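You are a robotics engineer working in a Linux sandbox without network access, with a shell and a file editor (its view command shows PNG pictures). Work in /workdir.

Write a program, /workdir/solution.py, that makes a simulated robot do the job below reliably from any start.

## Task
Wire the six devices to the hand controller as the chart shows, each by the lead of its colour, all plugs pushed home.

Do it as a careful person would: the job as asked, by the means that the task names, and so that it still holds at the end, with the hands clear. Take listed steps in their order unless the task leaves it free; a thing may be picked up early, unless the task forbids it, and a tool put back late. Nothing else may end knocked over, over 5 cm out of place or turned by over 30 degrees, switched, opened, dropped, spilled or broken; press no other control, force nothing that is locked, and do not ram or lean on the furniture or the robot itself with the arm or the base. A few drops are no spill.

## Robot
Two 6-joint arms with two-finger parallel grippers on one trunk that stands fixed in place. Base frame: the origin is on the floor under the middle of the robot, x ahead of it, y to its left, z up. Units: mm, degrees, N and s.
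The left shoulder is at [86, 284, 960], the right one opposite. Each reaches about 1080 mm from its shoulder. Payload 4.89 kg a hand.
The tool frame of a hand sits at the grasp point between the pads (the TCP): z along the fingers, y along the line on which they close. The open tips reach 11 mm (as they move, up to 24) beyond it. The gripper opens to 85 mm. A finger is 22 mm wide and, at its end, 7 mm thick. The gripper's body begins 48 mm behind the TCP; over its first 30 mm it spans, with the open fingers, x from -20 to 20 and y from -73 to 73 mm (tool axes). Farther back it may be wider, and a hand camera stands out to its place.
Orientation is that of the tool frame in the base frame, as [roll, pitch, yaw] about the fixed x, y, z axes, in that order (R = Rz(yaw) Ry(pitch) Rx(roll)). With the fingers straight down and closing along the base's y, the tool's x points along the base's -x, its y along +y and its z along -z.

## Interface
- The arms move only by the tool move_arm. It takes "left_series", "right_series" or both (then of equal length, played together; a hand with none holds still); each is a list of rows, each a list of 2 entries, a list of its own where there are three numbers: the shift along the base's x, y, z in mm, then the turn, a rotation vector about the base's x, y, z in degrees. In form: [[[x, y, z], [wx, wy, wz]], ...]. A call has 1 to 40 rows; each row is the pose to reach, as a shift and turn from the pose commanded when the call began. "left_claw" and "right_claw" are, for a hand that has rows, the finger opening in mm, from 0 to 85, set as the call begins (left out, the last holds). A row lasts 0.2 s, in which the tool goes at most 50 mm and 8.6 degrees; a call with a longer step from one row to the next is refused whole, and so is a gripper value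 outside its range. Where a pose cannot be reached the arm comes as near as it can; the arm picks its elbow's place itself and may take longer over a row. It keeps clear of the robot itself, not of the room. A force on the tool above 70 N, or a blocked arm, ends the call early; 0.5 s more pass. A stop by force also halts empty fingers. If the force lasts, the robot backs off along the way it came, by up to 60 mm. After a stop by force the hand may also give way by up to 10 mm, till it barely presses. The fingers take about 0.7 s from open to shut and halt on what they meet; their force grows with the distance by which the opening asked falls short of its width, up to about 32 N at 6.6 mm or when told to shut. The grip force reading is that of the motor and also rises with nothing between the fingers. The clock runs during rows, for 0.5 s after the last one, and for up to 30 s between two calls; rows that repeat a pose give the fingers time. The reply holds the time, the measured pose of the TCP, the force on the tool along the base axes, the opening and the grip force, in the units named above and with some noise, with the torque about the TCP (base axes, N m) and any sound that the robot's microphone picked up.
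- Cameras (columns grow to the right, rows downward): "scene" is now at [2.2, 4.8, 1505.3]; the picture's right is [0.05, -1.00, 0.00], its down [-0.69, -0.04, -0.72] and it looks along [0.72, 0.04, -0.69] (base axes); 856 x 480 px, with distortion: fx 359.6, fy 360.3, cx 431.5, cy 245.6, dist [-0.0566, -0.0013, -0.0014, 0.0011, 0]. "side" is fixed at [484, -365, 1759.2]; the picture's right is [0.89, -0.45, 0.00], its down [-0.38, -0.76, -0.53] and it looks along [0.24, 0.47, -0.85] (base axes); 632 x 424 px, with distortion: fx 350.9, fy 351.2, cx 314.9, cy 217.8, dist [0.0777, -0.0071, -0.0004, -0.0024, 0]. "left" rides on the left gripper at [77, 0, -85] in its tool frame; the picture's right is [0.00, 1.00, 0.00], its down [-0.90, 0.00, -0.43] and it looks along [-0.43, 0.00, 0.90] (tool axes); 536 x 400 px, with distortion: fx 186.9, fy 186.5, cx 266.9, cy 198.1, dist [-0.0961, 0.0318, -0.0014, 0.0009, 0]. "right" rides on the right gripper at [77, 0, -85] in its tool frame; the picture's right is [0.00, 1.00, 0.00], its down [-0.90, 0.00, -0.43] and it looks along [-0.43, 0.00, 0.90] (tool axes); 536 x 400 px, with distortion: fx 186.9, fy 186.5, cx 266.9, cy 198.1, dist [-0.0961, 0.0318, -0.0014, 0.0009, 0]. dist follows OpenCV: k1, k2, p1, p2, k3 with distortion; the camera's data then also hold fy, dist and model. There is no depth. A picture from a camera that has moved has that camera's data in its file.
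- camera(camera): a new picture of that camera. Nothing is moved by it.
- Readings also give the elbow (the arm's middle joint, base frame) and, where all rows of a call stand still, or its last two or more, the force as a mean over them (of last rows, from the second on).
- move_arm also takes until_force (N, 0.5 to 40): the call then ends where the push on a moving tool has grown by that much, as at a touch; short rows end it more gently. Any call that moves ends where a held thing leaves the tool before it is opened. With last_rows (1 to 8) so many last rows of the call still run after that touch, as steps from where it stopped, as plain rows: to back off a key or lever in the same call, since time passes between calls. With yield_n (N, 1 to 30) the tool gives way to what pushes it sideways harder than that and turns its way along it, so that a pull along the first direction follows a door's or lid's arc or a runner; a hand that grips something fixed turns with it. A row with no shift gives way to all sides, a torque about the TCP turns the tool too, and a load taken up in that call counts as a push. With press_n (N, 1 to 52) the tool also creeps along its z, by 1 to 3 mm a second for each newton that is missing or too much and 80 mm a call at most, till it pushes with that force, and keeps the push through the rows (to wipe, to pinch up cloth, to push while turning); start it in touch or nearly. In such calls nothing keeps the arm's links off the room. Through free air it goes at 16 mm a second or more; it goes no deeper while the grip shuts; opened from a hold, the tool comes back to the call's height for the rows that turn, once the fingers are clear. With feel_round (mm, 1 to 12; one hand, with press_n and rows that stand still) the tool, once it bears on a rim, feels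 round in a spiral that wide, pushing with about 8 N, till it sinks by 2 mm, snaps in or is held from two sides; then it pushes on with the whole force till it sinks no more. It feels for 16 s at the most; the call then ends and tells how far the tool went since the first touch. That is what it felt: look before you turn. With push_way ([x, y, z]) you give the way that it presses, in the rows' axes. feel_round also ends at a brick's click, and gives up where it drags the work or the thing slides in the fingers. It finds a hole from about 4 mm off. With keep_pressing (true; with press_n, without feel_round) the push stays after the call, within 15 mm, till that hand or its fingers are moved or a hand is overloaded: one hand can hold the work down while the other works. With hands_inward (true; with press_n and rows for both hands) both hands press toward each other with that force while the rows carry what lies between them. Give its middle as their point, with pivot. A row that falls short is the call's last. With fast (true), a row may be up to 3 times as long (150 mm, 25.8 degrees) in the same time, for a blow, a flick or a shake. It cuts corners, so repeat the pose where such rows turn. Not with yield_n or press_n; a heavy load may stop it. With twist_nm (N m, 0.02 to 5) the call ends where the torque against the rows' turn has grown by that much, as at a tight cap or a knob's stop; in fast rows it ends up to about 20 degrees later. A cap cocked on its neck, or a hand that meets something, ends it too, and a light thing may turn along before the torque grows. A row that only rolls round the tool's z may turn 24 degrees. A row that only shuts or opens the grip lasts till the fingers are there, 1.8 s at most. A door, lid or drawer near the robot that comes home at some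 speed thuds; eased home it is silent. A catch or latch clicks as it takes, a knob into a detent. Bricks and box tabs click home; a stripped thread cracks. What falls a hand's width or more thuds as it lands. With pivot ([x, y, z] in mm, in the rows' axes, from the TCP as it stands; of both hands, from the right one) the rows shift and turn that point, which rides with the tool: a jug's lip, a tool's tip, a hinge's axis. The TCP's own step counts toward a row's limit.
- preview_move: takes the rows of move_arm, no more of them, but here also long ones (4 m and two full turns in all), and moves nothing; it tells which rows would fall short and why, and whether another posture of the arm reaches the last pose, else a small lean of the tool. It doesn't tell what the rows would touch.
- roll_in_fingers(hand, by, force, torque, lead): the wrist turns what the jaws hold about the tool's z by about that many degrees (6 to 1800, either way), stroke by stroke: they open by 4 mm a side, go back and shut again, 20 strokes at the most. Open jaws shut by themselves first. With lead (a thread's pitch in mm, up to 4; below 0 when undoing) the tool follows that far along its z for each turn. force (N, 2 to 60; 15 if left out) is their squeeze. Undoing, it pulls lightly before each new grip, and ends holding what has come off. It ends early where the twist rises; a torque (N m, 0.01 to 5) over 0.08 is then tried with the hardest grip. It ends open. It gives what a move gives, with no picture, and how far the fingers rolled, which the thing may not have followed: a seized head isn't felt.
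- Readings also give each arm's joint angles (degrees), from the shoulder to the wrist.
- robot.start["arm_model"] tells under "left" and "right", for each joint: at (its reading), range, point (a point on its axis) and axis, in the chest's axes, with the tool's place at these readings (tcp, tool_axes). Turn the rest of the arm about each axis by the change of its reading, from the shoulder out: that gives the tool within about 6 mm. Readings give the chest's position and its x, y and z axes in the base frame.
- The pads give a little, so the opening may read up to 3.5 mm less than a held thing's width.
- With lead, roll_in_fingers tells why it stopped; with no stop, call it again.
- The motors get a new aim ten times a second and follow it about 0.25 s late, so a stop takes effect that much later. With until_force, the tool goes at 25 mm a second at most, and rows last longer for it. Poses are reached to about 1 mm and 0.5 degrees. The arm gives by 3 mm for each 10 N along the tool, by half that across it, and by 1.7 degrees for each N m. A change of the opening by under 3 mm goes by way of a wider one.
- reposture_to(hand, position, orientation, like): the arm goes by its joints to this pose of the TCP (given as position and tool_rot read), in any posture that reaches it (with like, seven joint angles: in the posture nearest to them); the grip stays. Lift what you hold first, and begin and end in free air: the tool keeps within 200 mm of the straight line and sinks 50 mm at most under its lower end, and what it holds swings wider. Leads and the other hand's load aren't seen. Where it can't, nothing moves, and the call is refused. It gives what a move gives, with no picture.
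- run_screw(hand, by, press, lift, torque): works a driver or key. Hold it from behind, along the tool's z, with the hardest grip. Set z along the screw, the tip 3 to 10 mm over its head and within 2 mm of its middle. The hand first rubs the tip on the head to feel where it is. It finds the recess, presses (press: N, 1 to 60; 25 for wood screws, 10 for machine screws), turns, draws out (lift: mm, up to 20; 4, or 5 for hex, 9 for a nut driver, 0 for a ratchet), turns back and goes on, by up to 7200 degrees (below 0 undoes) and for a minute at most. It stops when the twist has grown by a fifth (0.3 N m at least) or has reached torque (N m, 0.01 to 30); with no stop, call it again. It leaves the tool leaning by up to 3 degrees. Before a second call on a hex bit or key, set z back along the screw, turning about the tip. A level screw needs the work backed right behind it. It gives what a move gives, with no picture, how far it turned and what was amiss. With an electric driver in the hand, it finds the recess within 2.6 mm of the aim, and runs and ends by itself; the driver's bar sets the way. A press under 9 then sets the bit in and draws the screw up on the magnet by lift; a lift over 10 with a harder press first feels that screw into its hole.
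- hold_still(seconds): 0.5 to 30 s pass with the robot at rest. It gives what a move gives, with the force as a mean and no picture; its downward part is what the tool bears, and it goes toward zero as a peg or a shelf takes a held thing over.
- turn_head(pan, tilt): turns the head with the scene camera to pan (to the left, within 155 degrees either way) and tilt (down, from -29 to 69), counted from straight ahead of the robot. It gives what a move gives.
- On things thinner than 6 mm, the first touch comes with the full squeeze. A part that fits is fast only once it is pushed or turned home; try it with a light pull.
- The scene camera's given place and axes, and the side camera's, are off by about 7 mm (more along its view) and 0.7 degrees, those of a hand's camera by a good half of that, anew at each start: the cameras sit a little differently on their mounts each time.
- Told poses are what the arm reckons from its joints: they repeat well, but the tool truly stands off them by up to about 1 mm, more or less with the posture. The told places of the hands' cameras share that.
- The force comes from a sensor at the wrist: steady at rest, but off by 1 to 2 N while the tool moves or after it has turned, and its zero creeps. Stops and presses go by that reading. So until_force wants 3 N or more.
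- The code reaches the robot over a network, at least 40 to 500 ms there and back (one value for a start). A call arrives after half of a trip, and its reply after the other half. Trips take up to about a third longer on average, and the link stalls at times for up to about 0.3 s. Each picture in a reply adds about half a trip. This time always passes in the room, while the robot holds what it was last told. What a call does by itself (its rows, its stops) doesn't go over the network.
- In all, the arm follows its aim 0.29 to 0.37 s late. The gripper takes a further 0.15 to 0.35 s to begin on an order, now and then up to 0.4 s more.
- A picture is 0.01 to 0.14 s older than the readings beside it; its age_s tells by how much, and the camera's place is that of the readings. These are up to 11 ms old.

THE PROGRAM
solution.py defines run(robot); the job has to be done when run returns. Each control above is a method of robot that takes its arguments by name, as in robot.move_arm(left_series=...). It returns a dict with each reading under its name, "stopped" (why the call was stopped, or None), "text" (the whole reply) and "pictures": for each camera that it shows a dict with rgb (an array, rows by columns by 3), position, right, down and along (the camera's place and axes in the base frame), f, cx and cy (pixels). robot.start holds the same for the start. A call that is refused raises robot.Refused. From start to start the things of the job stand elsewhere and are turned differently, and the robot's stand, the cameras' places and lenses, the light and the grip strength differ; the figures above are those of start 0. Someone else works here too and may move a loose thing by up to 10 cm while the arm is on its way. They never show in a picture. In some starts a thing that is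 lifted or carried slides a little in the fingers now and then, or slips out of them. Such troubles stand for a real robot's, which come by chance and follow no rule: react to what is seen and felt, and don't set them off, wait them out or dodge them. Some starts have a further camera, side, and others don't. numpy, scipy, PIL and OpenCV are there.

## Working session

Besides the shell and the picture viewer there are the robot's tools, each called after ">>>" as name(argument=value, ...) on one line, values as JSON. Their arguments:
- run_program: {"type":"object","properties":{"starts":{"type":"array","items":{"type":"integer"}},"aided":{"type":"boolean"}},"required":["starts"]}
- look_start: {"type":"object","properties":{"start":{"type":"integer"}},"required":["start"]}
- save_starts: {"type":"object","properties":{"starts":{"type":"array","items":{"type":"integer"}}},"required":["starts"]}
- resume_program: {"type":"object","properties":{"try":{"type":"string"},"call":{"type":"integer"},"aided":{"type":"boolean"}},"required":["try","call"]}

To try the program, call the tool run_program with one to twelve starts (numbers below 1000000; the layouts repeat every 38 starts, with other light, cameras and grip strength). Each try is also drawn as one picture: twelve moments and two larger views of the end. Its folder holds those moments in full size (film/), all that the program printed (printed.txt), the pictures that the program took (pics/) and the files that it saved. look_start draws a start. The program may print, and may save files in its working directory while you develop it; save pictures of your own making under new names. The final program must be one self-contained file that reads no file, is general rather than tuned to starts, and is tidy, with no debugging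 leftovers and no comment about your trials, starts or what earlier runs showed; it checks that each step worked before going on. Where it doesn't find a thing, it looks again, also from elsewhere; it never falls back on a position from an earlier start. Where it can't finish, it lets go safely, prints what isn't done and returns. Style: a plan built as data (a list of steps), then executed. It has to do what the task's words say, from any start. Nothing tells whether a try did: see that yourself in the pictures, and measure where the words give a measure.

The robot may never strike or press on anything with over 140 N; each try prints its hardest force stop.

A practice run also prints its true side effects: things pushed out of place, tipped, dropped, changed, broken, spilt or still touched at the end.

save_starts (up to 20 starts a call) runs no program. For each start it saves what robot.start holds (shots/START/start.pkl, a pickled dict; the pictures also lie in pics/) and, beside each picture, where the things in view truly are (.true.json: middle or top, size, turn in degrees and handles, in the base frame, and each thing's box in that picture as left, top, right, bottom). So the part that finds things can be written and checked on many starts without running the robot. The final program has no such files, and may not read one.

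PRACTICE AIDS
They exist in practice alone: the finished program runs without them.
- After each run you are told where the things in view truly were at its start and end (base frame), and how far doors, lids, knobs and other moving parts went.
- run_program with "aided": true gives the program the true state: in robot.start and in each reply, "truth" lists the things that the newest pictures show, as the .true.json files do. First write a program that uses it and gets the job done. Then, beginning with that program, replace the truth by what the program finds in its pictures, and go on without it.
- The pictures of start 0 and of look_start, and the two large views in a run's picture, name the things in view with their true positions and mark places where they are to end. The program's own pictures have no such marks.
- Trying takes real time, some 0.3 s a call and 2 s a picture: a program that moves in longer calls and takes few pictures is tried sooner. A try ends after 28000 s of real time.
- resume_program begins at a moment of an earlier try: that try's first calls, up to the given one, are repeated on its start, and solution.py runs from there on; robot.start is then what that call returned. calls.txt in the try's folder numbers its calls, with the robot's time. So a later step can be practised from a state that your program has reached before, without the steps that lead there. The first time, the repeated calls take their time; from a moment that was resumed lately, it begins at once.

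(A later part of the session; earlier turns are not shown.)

```bash
cd /workdir && cat src/f_job.py
```

```text
# ---------------------------------------------------------------- the job

# A port is filled before a device's cable comes to hang over it.
ORDER = ("TOUCH", "TOUCH READER", "FORCE", "FORCE SENSOR", "LIGHT", "RING LIGHT",
         "POWER", "POWER SUPPLY", "WRIST", "PALM", "PALM CAMERA", "WRIST CAMERA")
SWERVES = (0, 0, 25, -25)
STATIONS = [(-40, 0), (-40, 300), (-40, -300), (110, 400), (110, -400), (-40, 480), (-40, -480)]
HEAD_POSES = (None, (0, 45), (-20, 40), (20, 40))
PINCH = 22.0                    # opening of the fingers before they pinch a cable


class Job:
    """The two hands at the rig, and what is known of the leads."""

    def __init__(self, robot):
        self.link = Link(robot)
        self.arms = {name: Arm(self.link, name) for name in SIDE}
        self.working = None
        self.seated = set()
        self.failures = dict.fromkeys(SOCKETS, 0)
        self.last_seen, self.side = {}, {}
        self.overview = None
        self.misses = {colour: [] for colour in CHART}      # places where a plug could not be used

    def use(self, arm):
        """Give the room to this arm."""
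        if self.working not in (None, arm):
            self.working.park()
        self.working = arm
        return arm

    def open_sockets(self, colour):
        return [socket for socket in CHART[colour] if socket not in self.seated]

    def anchor(self, colour):
        """The socket that holds one end of a half-finished lead."""
        return next((socket for socket in CHART[colour] if socket in self.seated), None)

    def loose_colours(self):
        return [colour for colour in CHART if self.open_sockets(colour)]

    def landing(self, plug):
        """Where the other plug is to come down when this one goes to its place: past the finished leads."""
        side, y = self.side[plug.colour], plug.centre[1]
        span = max((side * (SOCKETS[socket][1] - y) + 70 for socket in self.seated), default=0)
        return np.array([LANDING_X, y + side * np.clip(span, SPAN, WIDE_SPAN), 0])

    # -------- looking

    def find_rig(self, attempt):
        if HEAD_POSES[attempt]:
            self.link.call("turn_head", pan=HEAD_POSES[attempt][0], tilt=HEAD_POSES[attempt][1])
        frame = spot_rig(self.link.picture("scene"))
        if frame is None:
            raise Setback("the controller is not seen")
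        for arm in self.arms.values():
            arm.frame = frame

    def measure_rig(self, name, attempt):
        """Fix the rig's place, as this arm reckons it, and its camera's mount by the sockets' holes."""
        arm = self.use(self.arms[name])
        s, aside = arm.side, (0, 30, -30)[attempt] * Y
        arm.travel(pose(-30, 40 * s, HIGH, 0, 35).moved(aside), claw=85)
        picture = arm.picture()
        view = View(picture, arm.frame)
        blue = blueness(view, grid(np.arange(-150, -20, 5), np.arange(-200, 200, 5), 0))
        frame, covered = fit_controller(picture, arm.frame, blue, unhidden(view, arm.pose, arm.opening))
        if covered < 0.5:
            raise Setback(f"the {name} hand does not see the controller")
        arm.frame, mount, pictures = frame, np.zeros(6), []
        for x, y, z, yaw, lean in ((-10, 0, 125, 0, 35), (-25, -40, 80, 0, 25), (-25, 70, 80, 0, 25),
                                   (-30, 70, 95, -40, 35), (-30, 10, 95, 35, 35), (-40, 30, 70, 0, 45),
                                   (-30, 30, 130, 0, 15)):
            arm.move(pose(x, y * s, z, yaw * s, lean).moved(aside), settle=2)
            pictures.append(arm.picture())
        for reach in (8, 3, 2):
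            frame, mount = adjust(pictures, frame, mount, reach)
        arm.frame, arm.mount = frame, mount

    def look_at(self, place):
        """A picture from high over this place on the table."""
        x, y = np.clip(place[0], -60, 120), np.clip(place[1], -500, 500)
        arm = self.working if self.working and abs(y) < 60 else self.arms["left" if y > 0 else "right"]
        self.use(arm).travel(pose(x, y, HIGH, 0, 15 if x > 50 else 5), claw=85)
        return arm.look()

    def survey(self, name, attempt):
        """Note where the leads lie on this arm's side."""
        for station in STATIONS:
            if station[1] * SIDE[name] > 0:
                sight = self.look_at(np.add(station, (20 * attempt, 0)))
                for colour in CHART:
                    plugs = [plug for plug in sight.plugs(colour) if plug.score > 0.68][:2]
                    if len(plugs) > len(self.last_seen.get(colour, [])):
                        self.last_seen[colour] = [plug.centre for plug in plugs]

    def missed(self, plug):
        return sum(distance(plug.centre, place) < 15 for place in self.misses[plug.colour])

    def find(self, colour):
        """A lead's loose plugs, the handiest first: looked for where they should be, then all over."""
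        anchor, count = self.anchor(colour), len(self.open_sockets(colour))
        hint = np.mean(self.last_seen.get(colour, [np.zeros(3)]), axis=0)
        found, sights = [], {}
        for place in [hint + X * 15] + sorted(STATIONS, key=lambda station: distance(station, hint)):
            if anchor and distance(place, SOCKETS[anchor]) > CABLE + 100:
                continue
            sight = self.look_at(place)
            for plug in sight.plugs(colour):
                if not anchor or distance(plug.tail, seated_plug(anchor).tail) < CABLE + 25:
                    found.append(plug)
                    sights[id(plug)] = sight
            found = distinct(found)
            if sum(plug.score > 0.68 and self.missed(plug) < 2 for plug in found) >= count:
                break

        found = sorted(found, key=lambda plug: self.missed(plug) >= 2)[:count]
        if not found:
            return []
        self.last_seen[colour] = [plug.centre for plug in found]
        side = self.side.setdefault(colour, 1 if found[0].centre[1] > 0 else -1)

        def merit(plug):
            """A lead lies out best from the plug from which it curls toward its own side of the table."""
            curl = sum(other.centre - plug.centre for other in found) @ turn(plug.yaw)[:, 1] * side
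            crowding = sights[id(plug)].crowding(plug.centre, plug.yaw, plug.shape.width, self.loose_colours())
            return plug.score + 0.2 * (curl > 0) - crowding - 0.25 * self.missed(plug)

        found = sorted(found, key=merit, reverse=True)
        self.overview = sights[id(found[0])]
        return found

    # -------- choosing

    def grips(self, plug, socket=None, margin=0.0):
        """The grips that can take up this plug, best first; with a socket, also put it in there."""
        arms = sorted(self.arms.values(), key=lambda arm: -arm.side * plug.centre[1])
        leans = (20, 26, 32, 12) if socket else (20, 26, 32, 10, 0, -12)
        for reverse in (False,) if socket else (False, True):
            for lean, arm in itertools.product(leans, arms):
                grip = Grip(arm, lean, reverse)
                if (socket is None or grip.suits(seated_plug(socket))) and grip.suits(plug, margin):
                    yield grip

    def best_spot(self, spots, penalty, usable):
        """Of these poses for a plug, the usable one with most room and least penalty."""
        colour = spots[0].colour
        room = self.overview.room([other for other in self.loose_colours() if other != colour])
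        loops = [sorted(SOCKETS[socket][1] for socket in CHART[other])
                 for other in CHART if not self.open_sockets(other)]

        def cost(spot):
            places = np.array([spot.along(d) for d in (-35, -22, -10, 0, 12, 25)])
            apart = min([max(low - y, y - high) for low, high in loops for y in places[:, 1]], default=99)
            return penalty(spot) - min(on_map(room, places).min(), 28) - min(apart, 80) / 2

        spot = next(filter(usable, sorted(spots, key=cost)), None)
        if spot is None:
            raise Setback(f"there is no place to lay the {colour} plug")
        return spot

    # -------- acting

    def take(self, grip, plug):
        """Look closely at the plug and close the hand on it; returns the grip as it was made."""
        self.use(grip.arm)
        self.misses[plug.colour].append(plug.centre)
        plug, sight = grip.examine(plug)
        if sight.crowding(plug.centre, plug.yaw, plug.shape.width, self.loose_colours()) > 0.06:
            grip = replace(grip, clearance=4.5)
        if not grip.suits(plug, margin=-1.5):
            raise Setback(f"the {plug.colour} plug can't be gripped as it lies")
        grip = grip.close_on(plug)
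        self.misses[plug.colour].pop()
        return grip

    def plug_in(self, grip, socket):
        """Seat the held plug. A lead's first plug is hoisted, which lays the other one out beside the rig."""
        colour = COLOUR_OF[socket]
        try:
            if not self.anchor(colour):
                self.last_seen[colour] = [self.landing(seated_plug(socket))]
                grip.hoist(seated_plug(socket), *self.last_seen[colour])
            grip.insert(socket, SWERVES[self.failures[socket] % len(SWERVES)])
        except Setback as setback:
            self.failures[socket] += 1
            if grip.holds(colour):
                print(f"{socket}: {setback}")
                self.put_down(grip, socket)
                return
            raise
        self.seated.add(socket)

    def put_down(self, grip, socket):
        """Lay the held plug on clear table, from where a hand can take it to the socket."""
        colour = COLOUR_OF[socket]
        anchor, side = self.anchor(colour), self.side[colour]
        spots = [Plug(colour, np.array([x, side * y, SHAPES[colour].height / 2]), yaw)
                 for x in (-115, -100, -85, -70) for y in range(-90, 400 if anchor else 320, 15)
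                 for yaw in (-75, -35, 0, 35, 75)]

        def penalty(spot):
            if not anchor:
                return abs(spot.yaw + 35 * side) / 10 + abs(spot.centre[0] + 75) / 8
            reach = spot.tail - seated_plug(anchor).tail
            outward = np.clip(np.degrees(np.arctan2(reach[1], 60)), -75, 75)
            return (max(np.linalg.norm(reach) - SPAN, 0) + abs(np.linalg.norm(reach) - 240) / 15
                    + abs(spot.yaw - outward) / 6 + abs(spot.centre[0] - LANDING_X) / 8)

        spot = self.best_spot(spots, penalty, lambda spot: grip.suits(spot) and any(self.grips(spot, socket, 10)))
        if not anchor:
            if grip.arm.aim.tip[2] < CARRY and grip.arm.aim.tip[0] > LANE and abs(grip.arm.aim.tip[1]) < 230:
                grip.arm.move(grip.arm.aim.moved(X * (LANE - grip.arm.aim.tip[0]) + Z * 40), step=15, settle=0)
            grip.hoist(spot, self.landing(spot))
        grip.lay(spot)
        self.last_seen[colour] = [spot.centre] if anchor else [spot.centre, self.landing(spot)]

    def drag(self, plug):
        """Draw a plug that can't be gripped into the open by its cable."""
        self.overview = self.look_at(plug.tail)
        arm, colours = self.working, self.loose_colours()
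        holds = [Pose(np.r_[place[:2], 0.8], wrap(2 * yaw) / 2) for place, yaw in self.overview.cable(plug)]
        holds = [hold for hold in holds[3:] if arm.can_take(hold, PINCH, 3)][:8]
        if not holds:
            raise Setback(f"neither the {plug.colour} plug nor its cable can be gripped")
        hold = min(holds, key=lambda hold: self.overview.crowding(hold.tip, hold.yaw, 10, colours))
        spots = [replace(plug, centre=plug.centre + (x, y, 0))
                 for x in range(-150, 61, 15) for y in range(-90, 91, 15) if np.hypot(x, y) > 40]

        def usable(spot):
            end = hold.moved(spot.centre - plug.centre)
            way = np.linspace(plug.centre, spot.centre, 6)
            return (min(end.tip[0], spot.centre[0]) > -140 and abs(spot.centre[1]) < 560
                    and rig_distance(way).min() > min(rig_distance(plug.centre) - 1, 15)
                    and arm.can_take(end, PINCH) and any(self.grips(spot, margin=15)))

        spot = self.best_spot(spots, lambda spot: distance(spot.centre, plug.centre) / 6, usable)
        arm.travel(hold.at_height(25), claw=PINCH)
        arm.go(hold, step=3, settle=2, until_force=5)
        arm.go(claw=0, settle=4)
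        if not 1.5 < arm.opening < 5.5:
            raise Setback(f"the grip on the {plug.colour} cable reads {arm.opening:.1f} mm")
        end = hold.moved(spot.centre - plug.centre)
        arm.go(hold.moved(Z * 8), end.moved(Z * 8), end.moved(Z), step=8, until_force=SNAG)
        arm.go(claw=PINCH, settle=3)
        self.last_seen[plug.colour] = [spot.centre]

    def grip_seated(self, socket):
        """Close a hand on the plug in this socket."""
        plug = seated_plug(socket)
        grip = next(self.grips(plug, socket))
        self.use(grip.arm).travel(grip.pose_for(plug).at_height(CARRY + 20), claw=plug.shape.width + 14)
        grip.close_on(plug)
        return grip

    def unplug(self, socket):
        """Take a lead's seated plug out again; returns the grip on it."""
        grip = self.grip_seated(socket)
        grip.draw_out(socket)
        self.seated.remove(socket)
        grip.arm.move(grip.arm.aim.moved(X * (LANE - grip.arm.aim.tip[0]) + Z * 20), step=10, settle=0)
        return grip

    def advance(self, colour):
        """Make the next move toward having this lead in its sockets."""
        socket, anchor = self.open_sockets(colour)[0], self.anchor(colour)
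        plugs = self.find(colour)
        untried = [plug for plug in plugs if self.missed(plug) < 2]
        for goal, plug in itertools.product((socket, None), untried):
            for grip in self.grips(plug, goal):
                grip = self.take(grip, plug)
                if grip.on_edge:
                    self.failures[socket] += 1
                    if grip.tip_over(self.failures[socket] - 1):
                        return None
                return self.plug_in(grip, socket) if goal and not grip.on_edge else self.put_down(grip, socket)
        for plug in sorted(plugs, key=lambda plug: (self.missed(plug), plug.centre[0])):
            if self.missed(plug) < (3 if anchor else 6):
                self.misses[colour].append(plug.centre)
                return self.drag(plug)
        if not anchor:
            raise Setback(f"no {colour} plug that can be gripped is seen")
        return self.put_down(self.unplug(anchor), CHART[colour][0])

    def let_go(self):
        """Set down whatever the working hand still holds."""
        arm = self.working
        if arm and arm.holding:
            here = arm.aim
            if here.tip[2] > 20 and not any(distance(here.tip, seated_plug(s).centre) < 8 for s in self.seated):
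                there = replace(here, tip=np.array([LANDING_X, here.tip[1], max(here.tip[2], 60)]))
                arm.go(there, there.at_height(30), step=20, settle=0)
                arm.go(there.at_height(6), step=4, until_force=6)
            arm.go(claw=arm.opening + 13, settle=3)

    def fill(self, socket, attempt):
        """One move toward having a plug in this socket; False while there is more to do."""
        if socket not in self.seated:
            self.advance(COLOUR_OF[socket])
        return socket in self.seated

    def empty_sockets(self):
        """The sockets that should be filled and whose holes show."""
        empty = set()
        for y in (130, 0, -130):
            arm = self.use(self.arms["left" if y > 0 else "right"])
            arm.travel(pose(-10, y, 140, 0, 30), claw=85)
            view = View(arm.picture(), arm.frame, arm.mount)
            empty |= {socket for socket in self.seated
                      if abs(SOCKETS[socket][1] - y) < 100 and find_hole(view, socket, 2) is not None}
        return empty

    def inspect(self, always, attempt):
        """See that the plugs are still in; after a pop that no empty socket explains, press each home."""
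        popped = "pop" in self.link.sounds
        if not (popped or always):
            return
        empty = self.empty_sockets()
        self.seated -= empty
        if popped and not empty:
            for socket in sorted(self.seated):
                grip = self.grip_seated(socket)
                grip.arm.go(grip.arm.aim.moved(X * 14), step=2, until_force=17)
                grip.release()
        self.link.sounds.clear()

    def park(self, attempt):
        for arm in self.arms.values():
            arm.park()
        self.working = None


@dataclass(frozen=True)
class Step:
    """A step of the plan. Its action is given the attempt's number, and returns False to be called again."""
    title: str
    action: object
    attempts: int = 3
    vital: bool = False


def make_plan(job):
    do = functools.partial
    plan = [Step("clearing the view", job.park, vital=True),
            Step("finding the rig", job.find_rig, len(HEAD_POSES), vital=True)]
    for name in SIDE:
        plan += [Step(f"measuring the rig with the {name} hand", do(job.measure_rig, name), vital=True),
                 Step(f"looking over the {name} leads", do(job.survey, name))]
    for _ in range(2):
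        for socket in ORDER:
            plan += [Step(f"the {COLOUR_OF[socket]} lead to {socket}", do(job.fill, socket), 10),
                     Step("checking for a pulled plug", do(job.inspect, False))]
        plan.append(Step("checking the sockets", do(job.inspect, True)))
    return plan


def perform(job, step):
    """Work at a step until it is done or its attempts are used up; whether it is done."""
    for attempt in range(step.attempts):
        try:
            if step.action(attempt) is not False:
                return True
        except Setback as setback:
            print(f"{step.title}: {setback}")
            job.let_go()
    return False


def run(robot):
    job = Job(robot)
    for step in make_plan(job):
        if not perform(job, step) and step.vital:
            break
    perform(job, Step("taking the hands away", job.park))
    left_open = [socket for socket in SOCKETS if socket not in job.seated]
    print("Not done, no plug in: " + ", ".join(left_open) if left_open else "All twelve plugs are home.")
```

```bash
cd /workdir && ls runs | tail -30; cat tmp/lg.sh; cat tmp/pp.py; cat tmp/sc.py; cat tmp/pq.py
```

```text
012_start1
012_start2
012_start28
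012_start34
012_start8
013_start0
013_start2
013_start3
013_start34
013_start5
013_start8
014_start0
014_start2
014_start3
014_start34
014_start5
014_start8
015_start5
016_start10
016_start11
016_start12
016_start13
016_start15
016_start17
016_start18
016_start21
016_start4
016_start6
016_start7
016_start9
#!/bin/bash
# lg.sh RUN FROM TO [v]
if [ -n "$4" ]; then awk -F'[][ ]' -v a=$2 -v b=$3 '$2>=a && $2<=b' runs/$1/log.txt | cut -c1-190
else awk -F'[][ ]' -v a=$2 -v b=$3 '$2>=a && $2<=b' runs/$1/log.txt | grep -v "   go \|> find\|> close_on\|PRINT\| scene" | cut -c1-170; fi
"""pp.py RUN n1 n2 ... : montage of the hand pictures whose log call numbers are given"""
import sys,glob,re
sys.path.insert(0,'/workdir/tmp')
import cv2, numpy as np
def table(run):
    files=[f for f in sorted(glob.glob(run+'/pics/*.png'),key=lambda f:int(f.split('/')[-1].split('_')[0])) if '/000' not in f and ('left' in f or 'right' in f)]
    ns=[int(l[1:].split()[0]) for l in open(run+'/log.txt') if '   pic ' in l]
    assert len(files)==len(ns),(len(files),len(ns))
    return dict(zip(ns,files))
if __name__=='__main__':
    run='runs/'+sys.argv[1]; T=table(run); ims=[]
    for n in sys.argv[2:]:
        im=cv2.imread(T[int(n)])[:330]; im=np.clip(im*1.25,0,255).astype(np.uint8); cv2.putText(im,n,(5,15),0,.5,(0,255,255),1); ims.append(im)
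    cols=3 if len(ims)>4 else 2; n=len(ims); ims+=[ims[0]*0]*cols
    out=np.vstack([np.hstack(ims[i:i+cols]) for i in range(0,n,cols)])
    if cols==2: out=cv2.resize(out,None,fx=1.4,fy=1.4,interpolation=cv2.INTER_CUBIC)
    cv2.imwrite('tmp/a.png',out)
"""sc.py end RUN... : last scene picture of each run; sc.py all RUN : all scene pictures"""
import sys,glob
sys.path.insert(0,'/workdir/tmp')
from dat import *
def scenes(run): return [f for f in sorted(glob.glob(run+'/pics/*scene.png'),key=lambda f:int(f.split('/')[-1].split('_')[0])) if '/000' not in f]
def crop(run,f,box,k):
    fr=cal(run)['left'][0]; v=S.View(load(f[:-4]),fr); u,w=v.project(np.array([-30,0,0.]))
    M=np.float32([[k,0,-k*(u-box[0])],[0,k,-k*(w-box[1])]])
    im=cv2.warpAffine(v.rgb,M,(int(2*box[0]*k),int((box[1]+box[2])*k)),flags=cv2.INTER_CUBIC)
    im=np.clip(im*1.3,0,255).astype(np.uint8); cv2.putText(im,run.split('_')[-1]+' '+f.split('/')[-1][:3],(5,15),0,.5,(255,255,0),1); return im
if sys.argv[1]=='end':
    runs=[r for a in sys.argv[2:] for r in sorted(glob.glob('runs/'+a))]
    sheet([crop(r,scenes(r)[-1],(110,55,75),2.4) for r in runs],3)
else:
    ims=[crop('runs/'+a,f,(170,170,90),1.2) for a in sys.argv[2:] for f in scenes('runs/'+a)[1:]]
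    sheet(ims,4)
"""pq.py RUNGLOB 'regex' [k] : k-th hand picture after each log line that matches"""
import sys,glob,re
sys.path.insert(0,'/workdir/tmp')
import cv2, numpy as np
from pp import table
ims=[]
for pat in sys.argv[2].split(';'):
  for run in sorted(glob.glob('runs/'+sys.argv[1])):
    T=table(run); L=open(run+'/log.txt').read().split('\n'); k=int(sys.argv[3]) if len(sys.argv)>3 else 0
    for i,l in enumerate(L):
        if re.search(pat,l):
            P=[int(x[1:].split()[0]) for x in (L[i:] if k>=0 else L[:i]) if '   pic ' in x]; n=P[k]
            im=cv2.imread(T[n])[:250,70:470]; im=np.clip(im*(150/np.median(im)),0,255).astype(np.uint8); cv2.putText(im,f'{run[14:]}:{n}',(5,15),0,.5,(0,0,255),1); ims.append(im); break
cols=4; n=len(ims); ims+=[ims[0]*0]*cols
cv2.imwrite('tmp/a.png',np.vstack([np.hstack(ims[i:i+cols]) for i in range(0,n,cols)]))
```

```bash
cd /workdir && for d in runs/016*; do echo "== $d"; tail -2 $d/printed.txt | cut -c1-200; done; nproc
```

```text
== runs/016_start10
the green lead to TOUCH READER: the grip on the green cable reads 0.0 mm
clock 1556.1 calls 686
== runs/016_start11
All twelve plugs are home.
clock 833.0 calls 315
== runs/016_start12
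CAP; open: ['PALM', 'PALM CAMERA']
clock 1557.0 calls 639
== runs/016_start13
All twelve plugs are home.
clock 1000.8 calls 409
== runs/016_start15
All twelve plugs are home.
clock 813.8 calls 319
== runs/016_start17
All twelve plugs are home.
clock 950.7 calls 383
== runs/016_start18
All twelve plugs are home.
clock 906.8 calls 342
== runs/016_start21
the yellow lead to RING LIGHT: neither the yellow plug nor its cable can be gripped
clock 1535.7 calls 552
== runs/016_start4
All twelve plugs are home.
clock 746.9 calls 318
== runs/016_start6
the white lead to PALM CAMERA: neither the white plug nor its cable can be gripped
clock 1516.2 calls 636
== runs/016_start7
All twelve plugs are home.
clock 911.8 calls 345
== runs/016_start9
All twelve plugs are home.
clock 799.3 calls 317
2
```

```bash
cd /workdir && tmp/lg.sh 016_start21 60 400 | grep -v "   pic" | head -150
```

```text
[062 152] > insert <left l26 c1.5> TOUCH 0
[069 170] < is_fast True
[071 173] == fill TOUCH READER 0
[074 178] < find [<green [-89.9, 226.8, 6.0] y80 s0.89>]
[075 182] > examine <right l20 c1.5> <green [-89.9, 226.8, 6.0] y80 s0.89>
[077 188]       true green [-86.3, 230.4, 5.1] 166.8
[077 188] < examine [<green [-88.9, 227.7, 6.0] y81 s1.01>, ]
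[080 195] < close_on <right l20 c4.5>
[080 195] > insert <right l20 c4.5> TOUCH READER 0
[088 219] < is_fast True
[090 222] == fill FORCE 0
[094 231] < find [<blue [-35.7, 246.3, 7.0] y38 s0.92>, <blue [-10.8, 306.8, 7.0] y36 s0.92>]
[094 231] > examine <left l20 c1.5> <blue [-35.7, 246.3, 7.0] y38 s0.92>
[096 236]       true blue [-34.4, 247.5, 6.4] 39.1
[096 236] < examine [<blue [-36.2, 246.5, 7.0] y39 s1.08>, ]
[099 244] < close_on <left l20 c1.5>
[099 244] > hoist <left l20 c1.5> <blue [-15.0, 115.0, 32.0] y0 s0.00> [-85.0, 390.0, 0.0]
[103 275] > insert <left l20 c1.5> FORCE 0
[110 293] < is_fast True
[112 297] == fill FORCE SENSOR 0
[115 302]       true blue [-83.9, 385.9, 6.4] 75.1
[115 302] < find [<blue [-84.3, 384.7, 7.0] y74 s0.92>]
[115 302] > examine <left l20 c1.5> <blue [-84.3, 384.7, 7.0] y74 s0.92>
[117 308]       true blue [-83.9, 385.9, 6.4] 75.1
[117 308] < examine [<blue [-84.8, 384.0, 7.0] y75 s1.07>, ]
[120 316] < close_on <left l20 c1.5>
[120 316] > insert <left l20 c1.5> FORCE SENSOR 0
[128 338] < is_fast True
[130 341] == fill LIGHT 0
[134 352]       true yellow [114.3, -279.7, 5.1] -33.2
[134 352] < find [<yellow [114.1, -279.8, 6.0] y-32 s0.92>, <yellow [141.5, -338.0, 6.0] y-33 s0.93>]
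[134 352] > examine <right l20 c1.5> <yellow [141.5, -338.0, 6.0] y-33 s0.93>
[136 356]       true yellow [142.1, -338.8, 5.1] -33.2
[136 356] < examine [<yellow [141.5, -338.2, 6.0] y-33 s1.08>, ]
[139 364] < close_on <right l20 c1.5>
[139 364] > hoist <right l20 c1.5> <yellow [-15.0, 23.0, 32.0] y0 s0.00> [-85.0, -252.0, 0.0]
[143 395] > insert <right l20 c1.5> LIGHT 0
[150 413] < is_fast True
[152 417] == fill RING LIGHT 0
[155 422] < find [<yellow [-65.4, -291.8, 6.0] y-138 s0.91>]
[155 422] > examine <right l20 c1.5 rev> <yellow [-65.4, -291.8, 6.0] y-138 s0.91>
[157 427]       true yellow [-68.2, -291.6, 5.1] -54.2
[157 427] < examine [<yellow [-65.5, -291.2, 6.0] y-139 s1.08>, ]
[160 435] < close_on <right l20 c4.5 rev>
[160 435] > put_down  <right l20 c4.5 rev> RING LIGHT
[160 435] < best_spot <yellow [-85.0, 0.0, 6.0] y-75 s0.00>
[160 435] > lay <right l20 c4.5 rev> <yellow [-85.0, 0.0, 6.0] y-75 s0.00>
[167 451] == fill RING LIGHT 1
[170 459]       true yellow [-77.6, -10.5, 8.1] 138.8
[170 459] < find [<yellow [-79.1, -6.6, 6.0] y-42 s0.80>]
[170 459] > examine <right l20 c1.5> <yellow [-79.1, -6.6, 6.0] y-42 s0.80>
[172 464]       true yellow [-77.6, -10.5, 8.1] 138.8
[172 464] < examine [<yellow [-79.6, -8.4, 6.0] y-44 s0.91>, ]
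[175 472] < close_on <right l20 c4.5>
[175 472] > insert <right l20 c4.5> RING LIGHT 0
[181 506] > draw_out <right l20 c4.5> RING LIGHT
[182 509] !! insert the plug did not go home in RING LIGHT
[182 509] > put_down  <right l20 c4.5> RING LIGHT
[182 509] < best_spot <yellow [-100.0, 30.0, 6.0] y0 s0.00>
[182 509] > lay <right l20 c4.5> <yellow [-100.0, 30.0, 6.0] y0 s0.00>
[189 522] == fill RING LIGHT 2
[197 538] < find [<yellow [-91.4, 13.5, 6.0] y169 s0.78>]
[197 538] > examine <left l20 c1.5 rev> <yellow [-91.4, 13.5, 6.0] y169 s0.78>
[199 542]       true yellow [-86.9, 14.7, 9.4] 160.1
[199 542] < examine [<yellow [-90.4, 17.8, 6.0] y-32 s0.78>, ]
[199 542] !! advance the yellow plug can't be gripped as it lies
[200 542] > let_go 
[200 542] == fill RING LIGHT 3
[203 548]       true yellow [-86.9, 14.7, 9.4] 160.1
[207 554] < find [<yellow [-90.9, 13.1, 6.0] y169 s0.77>]
[207 554] > examine <left l20 c1.5 rev> <yellow [-90.9, 13.1, 6.0] y169 s0.77>
[209 559]       true yellow [-86.9, 14.7, 9.4] 160.1
[209 559] < examine [<yellow [-90.3, 17.9, 6.0] y-32 s0.78>, ]
[209 559] !! advance the yellow plug can't be gripped as it lies
[210 559] > let_go 
[210 559] == fill RING LIGHT 4
[213 565]       true yellow [-86.9, 14.7, 9.4] 160.1
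[226 598] < find [<yellow [-91.4, 13.4, 6.0] y169 s0.77>]
[226 598] > drag  <yellow [-91.4, 13.4, 6.0] y169 s0.77>
[228 602]       true yellow [-87.1, 15.2, 9.1] 159.8
[228 602] !! drag neither the yellow plug nor its cable can be gripped
[229 602] > let_go 
[229 602] == fill RING LIGHT 5
[231 606]       true yellow [-87.1, 15.2, 9.1] 159.8
[245 643] < find [<yellow [-91.0, 13.3, 6.0] y169 s0.77>]
[245 643] > unplug  LIGHT
[245 643] > grip_seated  LIGHT
[250 660] < close_on <left l20 c1.5>
[250 660] < grip_seated <left l20 c1.5>
[250 660] > draw_out <left l20 c1.5> LIGHT
[252 665] < unplug <left l20 c1.5>
[252 665] > put_down  <left l20 c1.5> LIGHT
[252 665] < best_spot <yellow [-85.0, -15.0, 6.0] y35 s0.00>
[253 667] > hoist <left l20 c1.5> <yellow [-85.0, -15.0, 6.0] y35 s0.00> [-85.0, -290.0, 0.0]
[258 701] > lay <left l20 c1.5> <yellow [-85.0, -15.0, 6.0] y35 s0.00>
[264 711] == fill RING LIGHT 6
[283 753]       true white [-29.2, 491.7, 4.4] 20.1
[283 753] < find [<yellow [-89.7, -16.2, 6.0] y6 s0.93>, <yellow [-198.8, -70.3, 6.0] y-148 s0.58>]
[284 757] > examine <right l20 c1.5> <yellow [-89.7, -16.2, 6.0] y6 s0.93>
[286 761]       true yellow [-86.9, -18.1, 6.1] 94.8
[286 761] < examine [<yellow [-90.7, -16.3, 6.0] y7 s1.08>, ]
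[289 769] < close_on <right l20 c1.5>
[289 769] > hoist <right l20 c1.5> <yellow [-15.0, 23.0, 32.0] y0 s0.00> [-85.0, -252.0, 0.0]
[293 800] > insert <right l20 c1.5> LIGHT 0
[298 827] > draw_out <right l20 c1.5> LIGHT
[299 830] !! insert the plug did not go home in LIGHT
[299 830] > put_down  <right l20 c1.5> LIGHT
[299 830] < best_spot <yellow [-100.0, 15.0, 6.0] y35 s0.00>
[300 832] > hoist <right l20 c1.5> <yellow [-100.0, 15.0, 6.0] y35 s0.00> [-85.0, -260.0, 0.0]
[304 861] > lay <right l20 c1.5> <yellow [-100.0, 15.0, 6.0] y35 s0.00>
[310 871] == fill RING LIGHT 7
[328 909]       true white [-29.2, 491.7, 4.4] 20.1
[328 909] < find [<yellow [-76.3, -273.0, 6.0] y-50 s0.92>, <yellow [-103.2, 16.8, 6.0] y30 s0.93>]
[329 913] > examine <right l20 c1.5> <yellow [-76.3, -273.0, 6.0] y-50 s0.92>
[331 917]       true yellow [-73.7, -276.7, 9.1] 128.8
[331 917] < examine [<yellow [-75.0, -275.4, 6.0] y-51 s1.09>, ]
[334 925] < close_on <right l20 c4.5>
[334 925] > hoist <right l20 c4.5> <yellow [-15.0, 23.0, 32.0] y0 s0.00> [-85.0, -252.0, 0.0]
[339 957] > insert <right l20 c4.5> LIGHT 0
[347 983] < is_fast True
[350 986] == fill RING LIGHT 8
[353 992] < find [<yellow [-80.6, -291.4, 6.0] y-122 s0.91>]
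[353 992] > examine <right l20 c1.5> <yellow [-80.6, -291.4, 6.0] y-122 s0.91>
[356 1000]       true yellow [-83.1, -294.8, 5.1] 57.8
[356 1000] < examine [<yellow [-80.8, -290.4, 6.0] y-122 s1.07>, ]
[359 1008] < close_on <right l20 c4.5>
[359 1008] > insert <right l20 c4.5> RING LIGHT 0
[367 1033] < is_fast True
[370 1037] == fill POWER 0
[373 1044] < find [<red [-27.8, -456.1, 6.5] y-14 s0.92>, <red [17.2, -502.3, 6.5] y-14 s0.93>]
[373 1044] > examine <right l20 c1.5> <red [-27.8, -456.1, 6.5] y-14 s0.92>
[375 1048] < examine [<red [-28.4, -456.0, 6.5] y-14 s1.06>, ]
[378 1055] < close_on <right l20 c1.5>
[378 1055] > hoist <right l20 c1.5> <red [-15.0, -23.0, 32.0] y0 s0.00> [-85.0, -298.0, 0.0]
[382 1087] > insert <right l20 c1.5> POWER 0
[389 1104] < is_fast True
[391 1108] == fill POWER SUPPLY 0
[394 1113] < find [<red [-74.6, -300.3, 6.5] y-76 s0.90>]
[394 1113] > examine <right l20 c1.5> <red [-74.6, -300.3, 6.5] y-76 s0.90>
[396 1119] < examine [<red [-75.0, -299.4, 6.5] y-76 s1.05>, ]
[399 1126] < close_on <right l20 c1.5>
[399 1126] > insert <right l20 c1.5> POWER SUPPLY 0
```

```bash
cd /workdir && python tmp/sc.py all 016_start21
```

```text
(no output)
```

View /workdir/tmp/a.png

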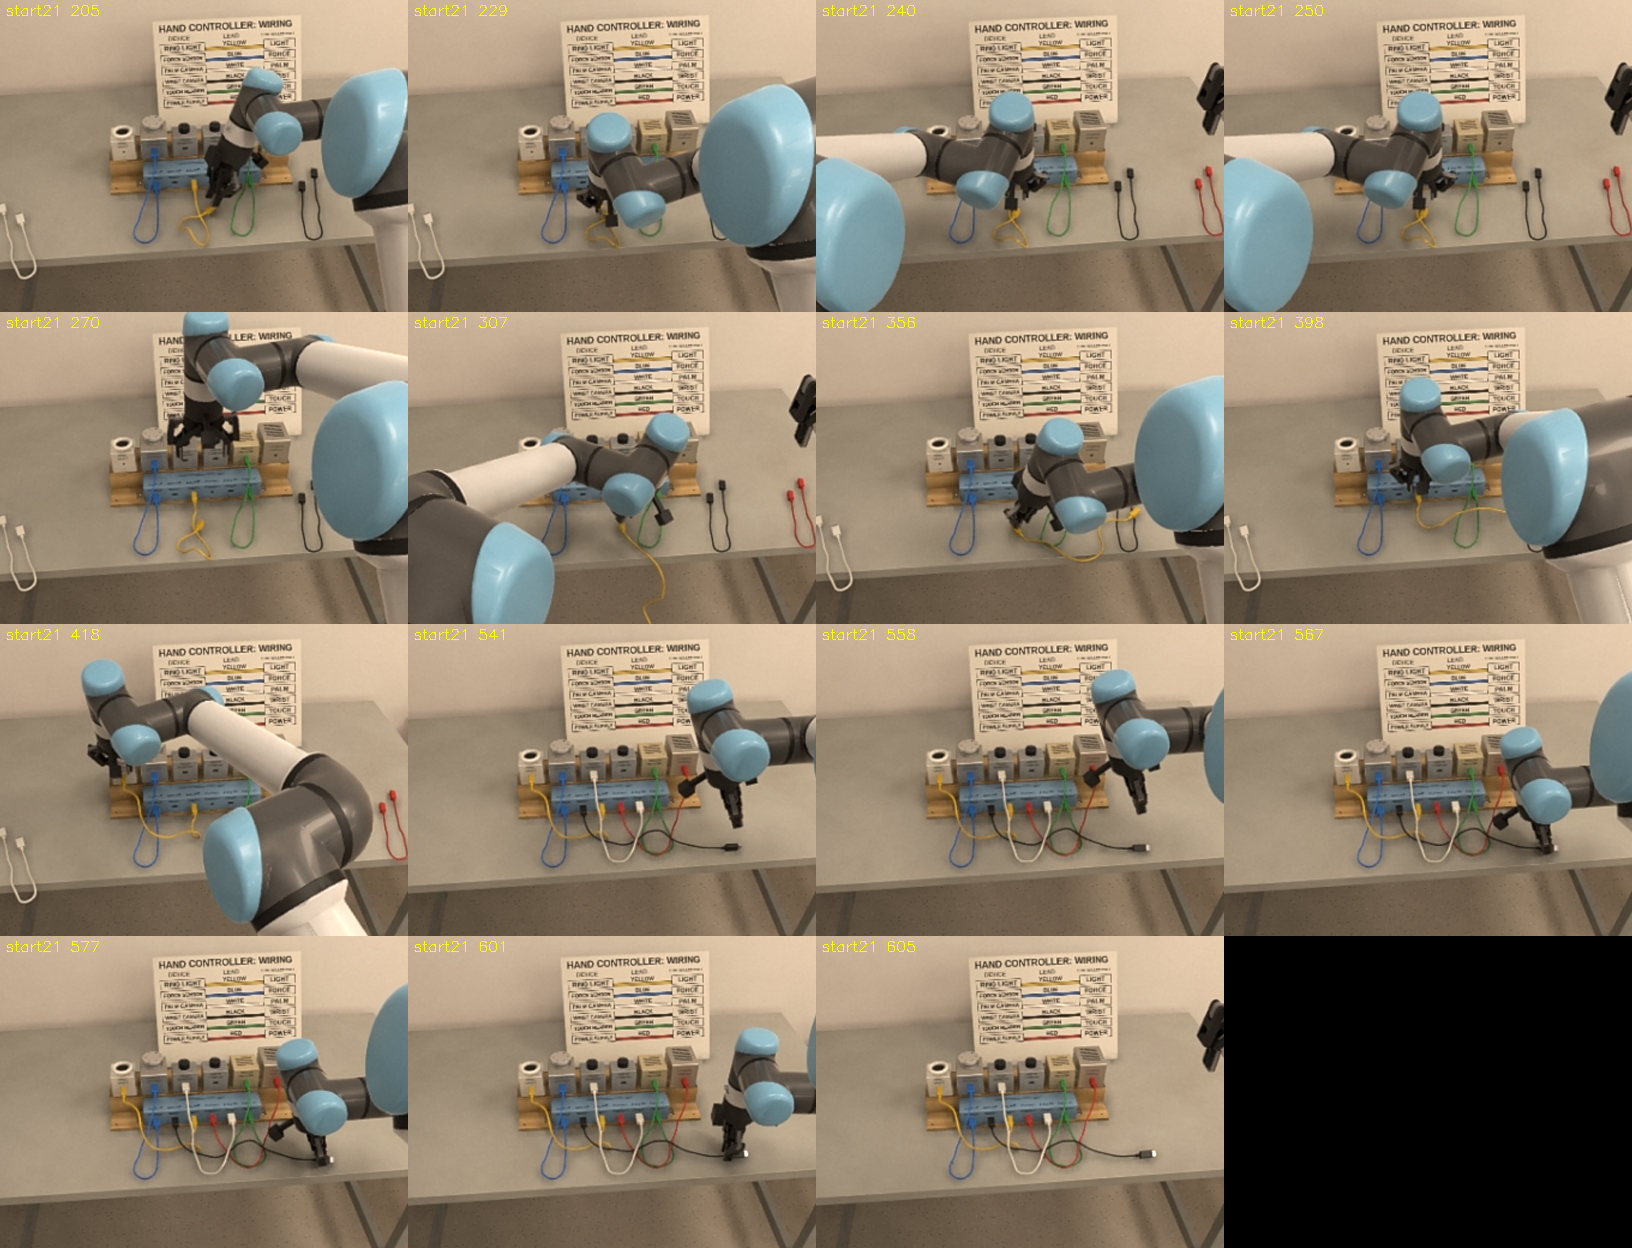

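```bash
cd /workdir && tmp/lg.sh 016_start21 405 560 | grep -v "   pic" | head -90
```

```text
[407 1149] < is_fast True
[409 1152] == fill WRIST 0
[412 1156]       true black [30.5, -293.6, 4.1] -13.2
[412 1156] < find [<black [-16.5, -249.0, 5.5] y-15 s0.90>, <black [30.1, -293.6, 5.5] y-13 s0.91>]
[412 1156] > examine <right l20 c1.5> <black [30.1, -293.6, 5.5] y-13 s0.91>
[414 1160]       true black [30.5, -293.6, 4.1] -13.2
[414 1160] < examine [<black [29.7, -293.6, 5.5] y-13 s1.05>, ]
[417 1168] < close_on <right l20 c1.5>
[417 1168] > hoist <right l20 c1.5> <black [-15.0, 69.0, 32.0] y0 s0.00> [-85.0, -260.0, 0.0]
[421 1198] > insert <right l20 c1.5> WRIST 0
[428 1216] < is_fast True
[430 1220] == fill PALM 0
[434 1229]       true white [-29.2, 491.7, 4.4] 20.1
[434 1229] < find [<white [-69.9, 439.4, 5.5] y21 s0.86>, <white [-30.3, 490.3, 5.5] y21 s0.88>]
[434 1229] > examine <left l20 c1.5> <white [-69.9, 439.4, 5.5] y21 s0.86>
[436 1234]       true white [-68.1, 440.6, 4.4] 20.1
[436 1234] < examine [<white [-70.2, 439.7, 5.5] y21 s0.99>, ]
[439 1242] < close_on <left l20 c1.5>
[439 1242] > hoist <left l20 c1.5> <white [-15.0, -69.0, 32.0] y0 s0.00> [-85.0, 260.0, 0.0]
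[443 1273] > insert <left l20 c1.5> PALM 0
[450 1290] < is_fast True
[452 1294] == fill PALM CAMERA 0
[455 1299] < find [<white [-160.4, 209.0, 5.5] y80 s0.86>]
[455 1299] > examine <left l20 c1.5> <white [-160.4, 209.0, 5.5] y80 s0.86>
[457 1305]       true white [-160.1, 206.7, 4.4] 81.1
[457 1305] < examine [<white [-161.1, 206.4, 5.5] y82 s1.05>, ]
[460 1313] < close_on <left l20 c1.5>
[460 1313] > insert <left l20 c1.5> PALM CAMERA 0
[468 1335] < is_fast True
[470 1339] == fill WRIST CAMERA 0
[474 1348] < find [<black [-156.6, -264.1, 5.5] y-96 s0.73>]
[474 1348] > examine <right l20 c1.5> <black [-156.6, -264.1, 5.5] y-96 s0.73>
[476 1355]       true black [-156.9, -265.4, 7.1] -89.2
[476 1355] < examine [<black [-156.5, -259.4, 5.5] y-97 s0.80>, ]
[479 1363] < close_on <right l20 c1.5 EDGE>
[479 1363] > tip_over <right l20 c1.5 EDGE> 0
[487 1383] < tip_over True
[488 1383] == fill WRIST CAMERA 1
[491 1390] < find [<black [-148.3, -264.0, 5.5] y-91 s0.75>]
[491 1390] > examine <right l20 c1.5> <black [-148.3, -264.0, 5.5] y-91 s0.75>
[493 1397]       true black [-148.8, -264.4, 7.1] -79.2
[493 1397] < examine [<black [-148.5, -259.6, 5.5] y-93 s0.83>, ]
[496 1405] < close_on <right l20 c1.5 EDGE>
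[496 1405] > tip_over <right l20 c1.5 EDGE> 1
[504 1425] < tip_over True
[505 1425] == fill WRIST CAMERA 2
[508 1432] < find [<black [-152.0, -263.2, 5.5] y-94 s0.90>]
[508 1432] > examine <right l20 c1.5> <black [-152.0, -263.2, 5.5] y-94 s0.90>
[510 1438]       true black [-152.0, -263.4, 9.1] -94.2
[510 1438] < examine [<black [-152.3, -262.4, 5.5] y-95 s1.03>, ]
[513 1446] !! close_on the grip on the black plug reads 20.0 mm
[514 1446] > let_go 
[515 1449] == fill WRIST CAMERA 3
[518 1456] < find [<black [-151.4, -263.2, 5.5] y-95 s0.88>]
[518 1456] > examine <right l20 c1.5> <black [-151.4, -263.2, 5.5] y-95 s0.88>
[520 1462]       true black [-152.0, -262.4, 9.1] -94.2
[520 1462] < examine [<black [-151.5, -261.5, 5.5] y-96 s1.04>, ]
[523 1470] !! close_on the grip on the black plug reads 20.5 mm
[524 1470] > let_go 
[525 1472] == fill WRIST CAMERA 4
[539 1503] < find [<black [-150.9, -262.2, 5.5] y-95 s0.88>]
[539 1503] > drag  <black [-150.9, -262.2, 5.5] y-95 s0.88>
[542 1510] < best_spot <black [-135.9, -307.2, 5.5] y-95 s0.88>
```

```bash
cd /workdir && grep -n "70 N\|force above\|overload\|Stopped\|stopped" runs/016_start17/log.txt | head; grep -n "   go" runs/016_start17/log.txt | awk '{print}' | grep -v "until_force" | grep -iv "heard" | grep -v "{} *$" | grep -v "'claw'" | head; cat runs/016_start17/calls.txt | grep -i "stop" | grep -v "until\|touch" | head
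```

```text
156:[166 424]    go r <[43.4, 189.2, 89.3] y2 l12> F [-4.8, -2.5, 2.0] w 12.0 {'feel_round': 5} it sank and bears again,
183:[189 488]    go l <[44.8, 189.3, 88.3] y1 l12> F [-1.0, -0.1, 0.9] w 12.0 {'feel_round': 5} it sank and bears again,
```

```bash
cd /workdir && cat tmp/land.py; python tmp/land.py '01[46]*' | head -130
```

```text
import sys,glob,re,numpy as np
P=r'<(\w+) (\[.*?\]) y(-?\d+) s([\d.]+)>'
rows=[]
for run in sorted(r for a in sys.argv[1:] for r in glob.glob('runs/'+a)):
    L=open(run+'/log.txt').read().split('\n'); pair={}; held=None; st={}; done=set()
    for i,l in enumerate(L):
        if '> find' in l: c=l.split()[-1]; n0=i
        if '< find' in l:
            f=[(m[0],np.array(eval(m[1])),float(m[2]),float(m[3])) for m in re.findall(P,l)]
            if isinstance(st.get(c),tuple) and c not in done:
                done.add(c); rows.append((c,st[c][0],run[5:],st[c][1],'->',[(p[1][:2].round().astype(int).tolist(),int(p[2])) for p in f]))
            pair[c]=f
        elif '> close_on' in l: m=re.search(P,l); held=(m[1],np.array(eval(m[2])),float(m[3]))
        elif '> hoist' in l and held[0] not in st:
            o=max(pair[held[0]],key=lambda p:np.linalg.norm(p[1]-held[1])); a=np.radians(held[2]); d=o[1]-held[1]; lat=-d[0]*np.sin(a)+d[1]*np.cos(a)
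            st[held[0]]=('inner' if lat*held[1][1]>0 else 'outer',(*held[1][:2].round().astype(int).tolist(),int(held[2])))
for r in sorted(rows): print(*r)
black inner 014_start0 (97, -286, 55) -> [([-103, -196], -70)]
black inner 014_start2 (60, -295, 26) -> [([-117, -185], -74)]
black inner 014_start3 (-80, -274, 36) -> [([-100, -194], -70)]
black inner 014_start34 (-71, -243, -12) -> [([-90, -184], -67)]
black inner 014_start5 (90, -299, 38) -> [([-109, -183], -70)]
black inner 016_start11 (74, -316, 5) -> [([-81, -203], -65)]
black inner 016_start13 (83, -299, 1) -> [([-96, -212], -65)]
black inner 016_start15 (57, -300, 10) -> [([-106, -187], -70)]
black inner 016_start17 (-50, -221, -23) -> [([-133, -183], -80)]
black inner 016_start18 (32, -292, 6) -> [([-108, -197], -62)]
black inner 016_start4 (-77, -209, -17) -> [([-91, -198], -59)]
black inner 016_start6 (118, -317, 0) -> [([-106, -195], -70)]
black inner 016_start7 (59, -315, 9) -> [([-105, -175], -66)]
black outer 014_start8 (185, -344, -13) -> [([-158, -258], -88)]
black outer 016_start12 (149, -336, -15) -> [([-147, -264], -87)]
black outer 016_start21 (30, -294, -13) -> [([-157, -264], -96)]
black outer 016_start9 (122, -324, -5) -> [([-173, -260], -94)]
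blue inner 014_start2 (-29, 270, 12) -> [([-78, 380], 70)]
blue inner 014_start3 (17, 311, 2) -> [([-76, 374], 73)]
blue inner 014_start34 (-36, 288, -18) -> [([-70, 382], 73)]
blue inner 014_start5 (-10, 305, -14) -> [([-110, 391], 78)]
blue inner 014_start8 (-56, 230, -6) -> [([-78, 381], 69)]
blue inner 016_start10 (-26, 279, 16) -> [([-84, 373], 70)]
blue inner 016_start11 (117, 312, 27) -> [([-85, 380], 70)]
blue inner 016_start12 (-19, 310, -30) -> [([-78, 395], 74)]
blue inner 016_start13 (-47, 205, 25) -> [([-77, 377], 68)]
blue inner 016_start18 (32, 267, 17) -> [([-78, 385], 71)]
blue inner 016_start21 (-36, 246, 39) -> [([-84, 385], 74)]
blue inner 016_start4 (-42, 307, -26) -> [([-83, 387], 73)]
blue inner 016_start6 (-1, 296, -22) -> [([-84, 388], 74)]
blue inner 016_start7 (-60, 273, -15) -> [([-72, 396], 137)]
blue inner 016_start9 (-56, 302, 0) -> [([-87, 384], 73)]
blue outer 014_start0 (172, 319, 14) -> [([-99, 399], 103)]
blue outer 016_start15 (137, 338, 14) -> [([-98, 402], 102)]
blue outer 016_start17 (111, 349, 17) -> [([-97, 402], 105)]
green inner 014_start0 (-33, 361, 6) -> [([-75, 165], 74)]
green inner 014_start2 (49, 356, 1) -> [([-72, 165], 73)]
green inner 014_start3 (-121, 378, -28) -> [([-66, 171], 73)]
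green inner 014_start34 (58, 374, -30) -> [([-68, 168], 73)]
green inner 014_start5 (-15, 371, -17) -> [([-86, 180], 76)]
green inner 014_start8 (92, 373, -37) -> [([-92, 215], 83)]
green inner 016_start10 (105, 385, -16) -> []
green inner 016_start11 (-25, 358, 10) -> [([-74, 166], 74)]
green inner 016_start12 (13, 363, 4) -> [([-76, 164], 74)]
green inner 016_start13 (67, 389, 1) -> [([-78, 213], 79)]
green inner 016_start15 (-6, 354, 16) -> [([-75, 166], 74)]
green inner 016_start17 (-68, 362, -11) -> [([-68, 167], 72)]
green inner 016_start18 (-70, 380, -6) -> [([-73, 214], 98)]
green inner 016_start21 (126, 390, -6) -> [([-90, 227], 80)]
green inner 016_start6 (-26, 371, -19) -> [([-74, 164], 73)]
green inner 016_start7 (-20, 347, 4) -> [([-73, 165], 73)]
green inner 016_start9 (1, 404, 4) -> [([-76, 165], 74)]
green outer 016_start4 (192, 307, -4) -> [([-85, 206], 109)]
red inner 014_start0 (-46, -456, -10) -> [([-77, -299], -74)]
red inner 014_start2 (126, -384, -12) -> [([-82, -302], -73)]
red inner 014_start3 (89, -462, 13) -> [([-60, -342], -118)]
red inner 014_start34 (-23, -417, 0) -> [([-71, -301], -69)]
red inner 014_start5 (55, -442, 8) -> [([-70, -297], -73)]
red inner 014_start8 (-12, -458, -9) -> [([-76, -298], -74)]
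red inner 016_start10 (100, -414, -39) -> [([-70, -305], -70)]
red inner 016_start11 (-89, -427, 2) -> [([-91, -241], -67)]
red inner 016_start12 (9, -483, 26) -> [([-75, -298], -73)]
red inner 016_start13 (-33, -454, 18) -> [([-62, -352], -134)]
red inner 016_start15 (-109, -432, -2) -> [([-78, -346], -80)]
red inner 016_start17 (60, -430, -19) -> [([-72, -297], -74)]
red inner 016_start18 (5, -462, -17) -> [([-86, -325], -80)]
red inner 016_start21 (-28, -456, -14) -> [([-75, -300], -76)]
red inner 016_start4 (170, -432, -11) -> [([-69, -301], -75)]
red inner 016_start6 (-2, -441, -10) -> [([-88, -245], -67)]
red inner 016_start7 (-25, -426, -28) -> [([-66, -338], -134)]
red inner 016_start9 (81, -441, 12) -> [([-81, -321], -77)]
white inner 014_start0 (110, 466, -15) -> [([-97, 201], 67)]
white inner 014_start2 (-8, 410, -12) -> [([-125, 204], 81)]
white inner 014_start3 (-59, 436, 40) -> [([-94, 224], 70)]
white inner 014_start34 (76, 451, 27) -> [([-107, 215], 72)]
white inner 014_start8 (29, 472, -29) -> [([-112, 206], 74)]
white inner 016_start11 (-70, 434, 25) -> [([-124, 220], 86)]
white inner 016_start12 (-18, 429, 25) -> []
white inner 016_start13 (-42, 473, -12) -> [([-163, 196], 85)]
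white inner 016_start15 (54, 483, -35) -> [([-97, 206], 69)]
white inner 016_start17 (-101, 448, -33) -> [([-101, 194], 73)]
white inner 016_start18 (156, 361, 17) -> [([-134, 212], 86)]
white inner 016_start21 (-70, 440, 21) -> [([-160, 209], 80)]
white inner 016_start4 (-9, 428, -7) -> [([-110, 214], 75)]
white inner 016_start6 (-45, 446, -15) -> []
white inner 016_start7 (-4, 437, 12) -> [([-115, 215], 75)]
white inner 016_start9 (-86, 446, 2) -> [([-120, 203], 76)]
yellow inner 014_start0 (106, -367, -14) -> [([-68, -260], -71)]
yellow inner 014_start2 (123, -360, 13) -> [([-79, -257], -68)]
yellow inner 014_start3 (155, -323, -6) -> [([-52, -252], -76)]
yellow inner 014_start34 (-26, -348, -1) -> [([-66, -298], -63)]
yellow inner 014_start5 (112, -362, 22) -> [([-91, -244], -70)]
yellow inner 014_start8 (-66, -373, 32) -> [([-71, -258], -70)]
yellow inner 016_start10 (170, -306, -18) -> [([-51, -286], -141)]
yellow inner 016_start11 (137, -398, 32) -> [([-63, -256], -71)]
yellow inner 016_start12 (-42, -359, 21) -> [([-63, -295], -132)]
yellow inner 016_start13 (-53, -361, 6) -> [([-70, -210], 34), ([-76, -496], -60)]
yellow inner 016_start15 (95, -374, 0) -> [([-68, -253], -73)]
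yellow inner 016_start18 (87, -380, -2) -> [([-83, -222], -67)]
yellow inner 016_start4 (-29, -375, 30) -> [([-63, -263], -71)]
yellow inner 016_start6 (8, -367, 29) -> [([-70, -252], -72)]
yellow inner 016_start7 (34, -380, 18) -> [([-67, -249], -81)]
yellow inner 016_start9 (14, -364, 16) -> [([-80, -287], -76)]
yellow outer 016_start17 (93, -332, -27) -> [([-85, -283], -124)]
yellow outer 016_start21 (142, -338, -33) -> [([-65, -292], -138)]
```

```bash
cd /workdir && head -30 runs/016_start17/calls.txt | cut -c1-200; ls runs/016_start17; cat runs/016_start17/printed.txt; grep -n "N *$\|force" runs/016_start17/log.txt | grep -v "until_force" | head
```

```text
1 2.6 s move_arm
2 5.0 s move_arm
3 5.1 s camera
4 9.4 s move_arm
5 9.6 s camera
6 11.4 s move_arm
7 11.6 s camera
8 13.3 s move_arm
9 13.5 s camera
10 15.3 s move_arm
11 15.5 s camera
12 18.4 s move_arm
13 18.6 s camera
14 22.1 s move_arm
15 22.3 s camera
16 24.9 s move_arm
17 25.2 s camera
18 27.5 s move_arm
19 27.7 s camera
20 31.0 s move_arm
21 33.9 s move_arm
22 34.1 s camera
23 37.8 s move_arm
24 38.0 s camera
25 41.4 s move_arm
26 41.5 s camera
27 46.1 s move_arm
28 49.7 s move_arm
29 49.9 s camera
30 51.7 s move_arm
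calls.txt
data.pkl
film
film.png
log.txt
pics
printed.txt
solution.py
RING LIGHT: the plug did not go home in RING LIGHT
RING LIGHT: the plug did not go home in RING LIGHT
the yellow lead to RING LIGHT: the grip on the yellow plug reads 16.8 mm
the white lead to PALM CAMERA: the grip on the white plug reads 2.5 mm
All twelve plugs are home.
clock 950.7 calls 383
331:[317 814]    go l <[-100.0, 192.4, 13.0] y73 l20> F [0.0, -1.5, 5.4] w 2.5 {'claw': 0} the force on the tool pa
```

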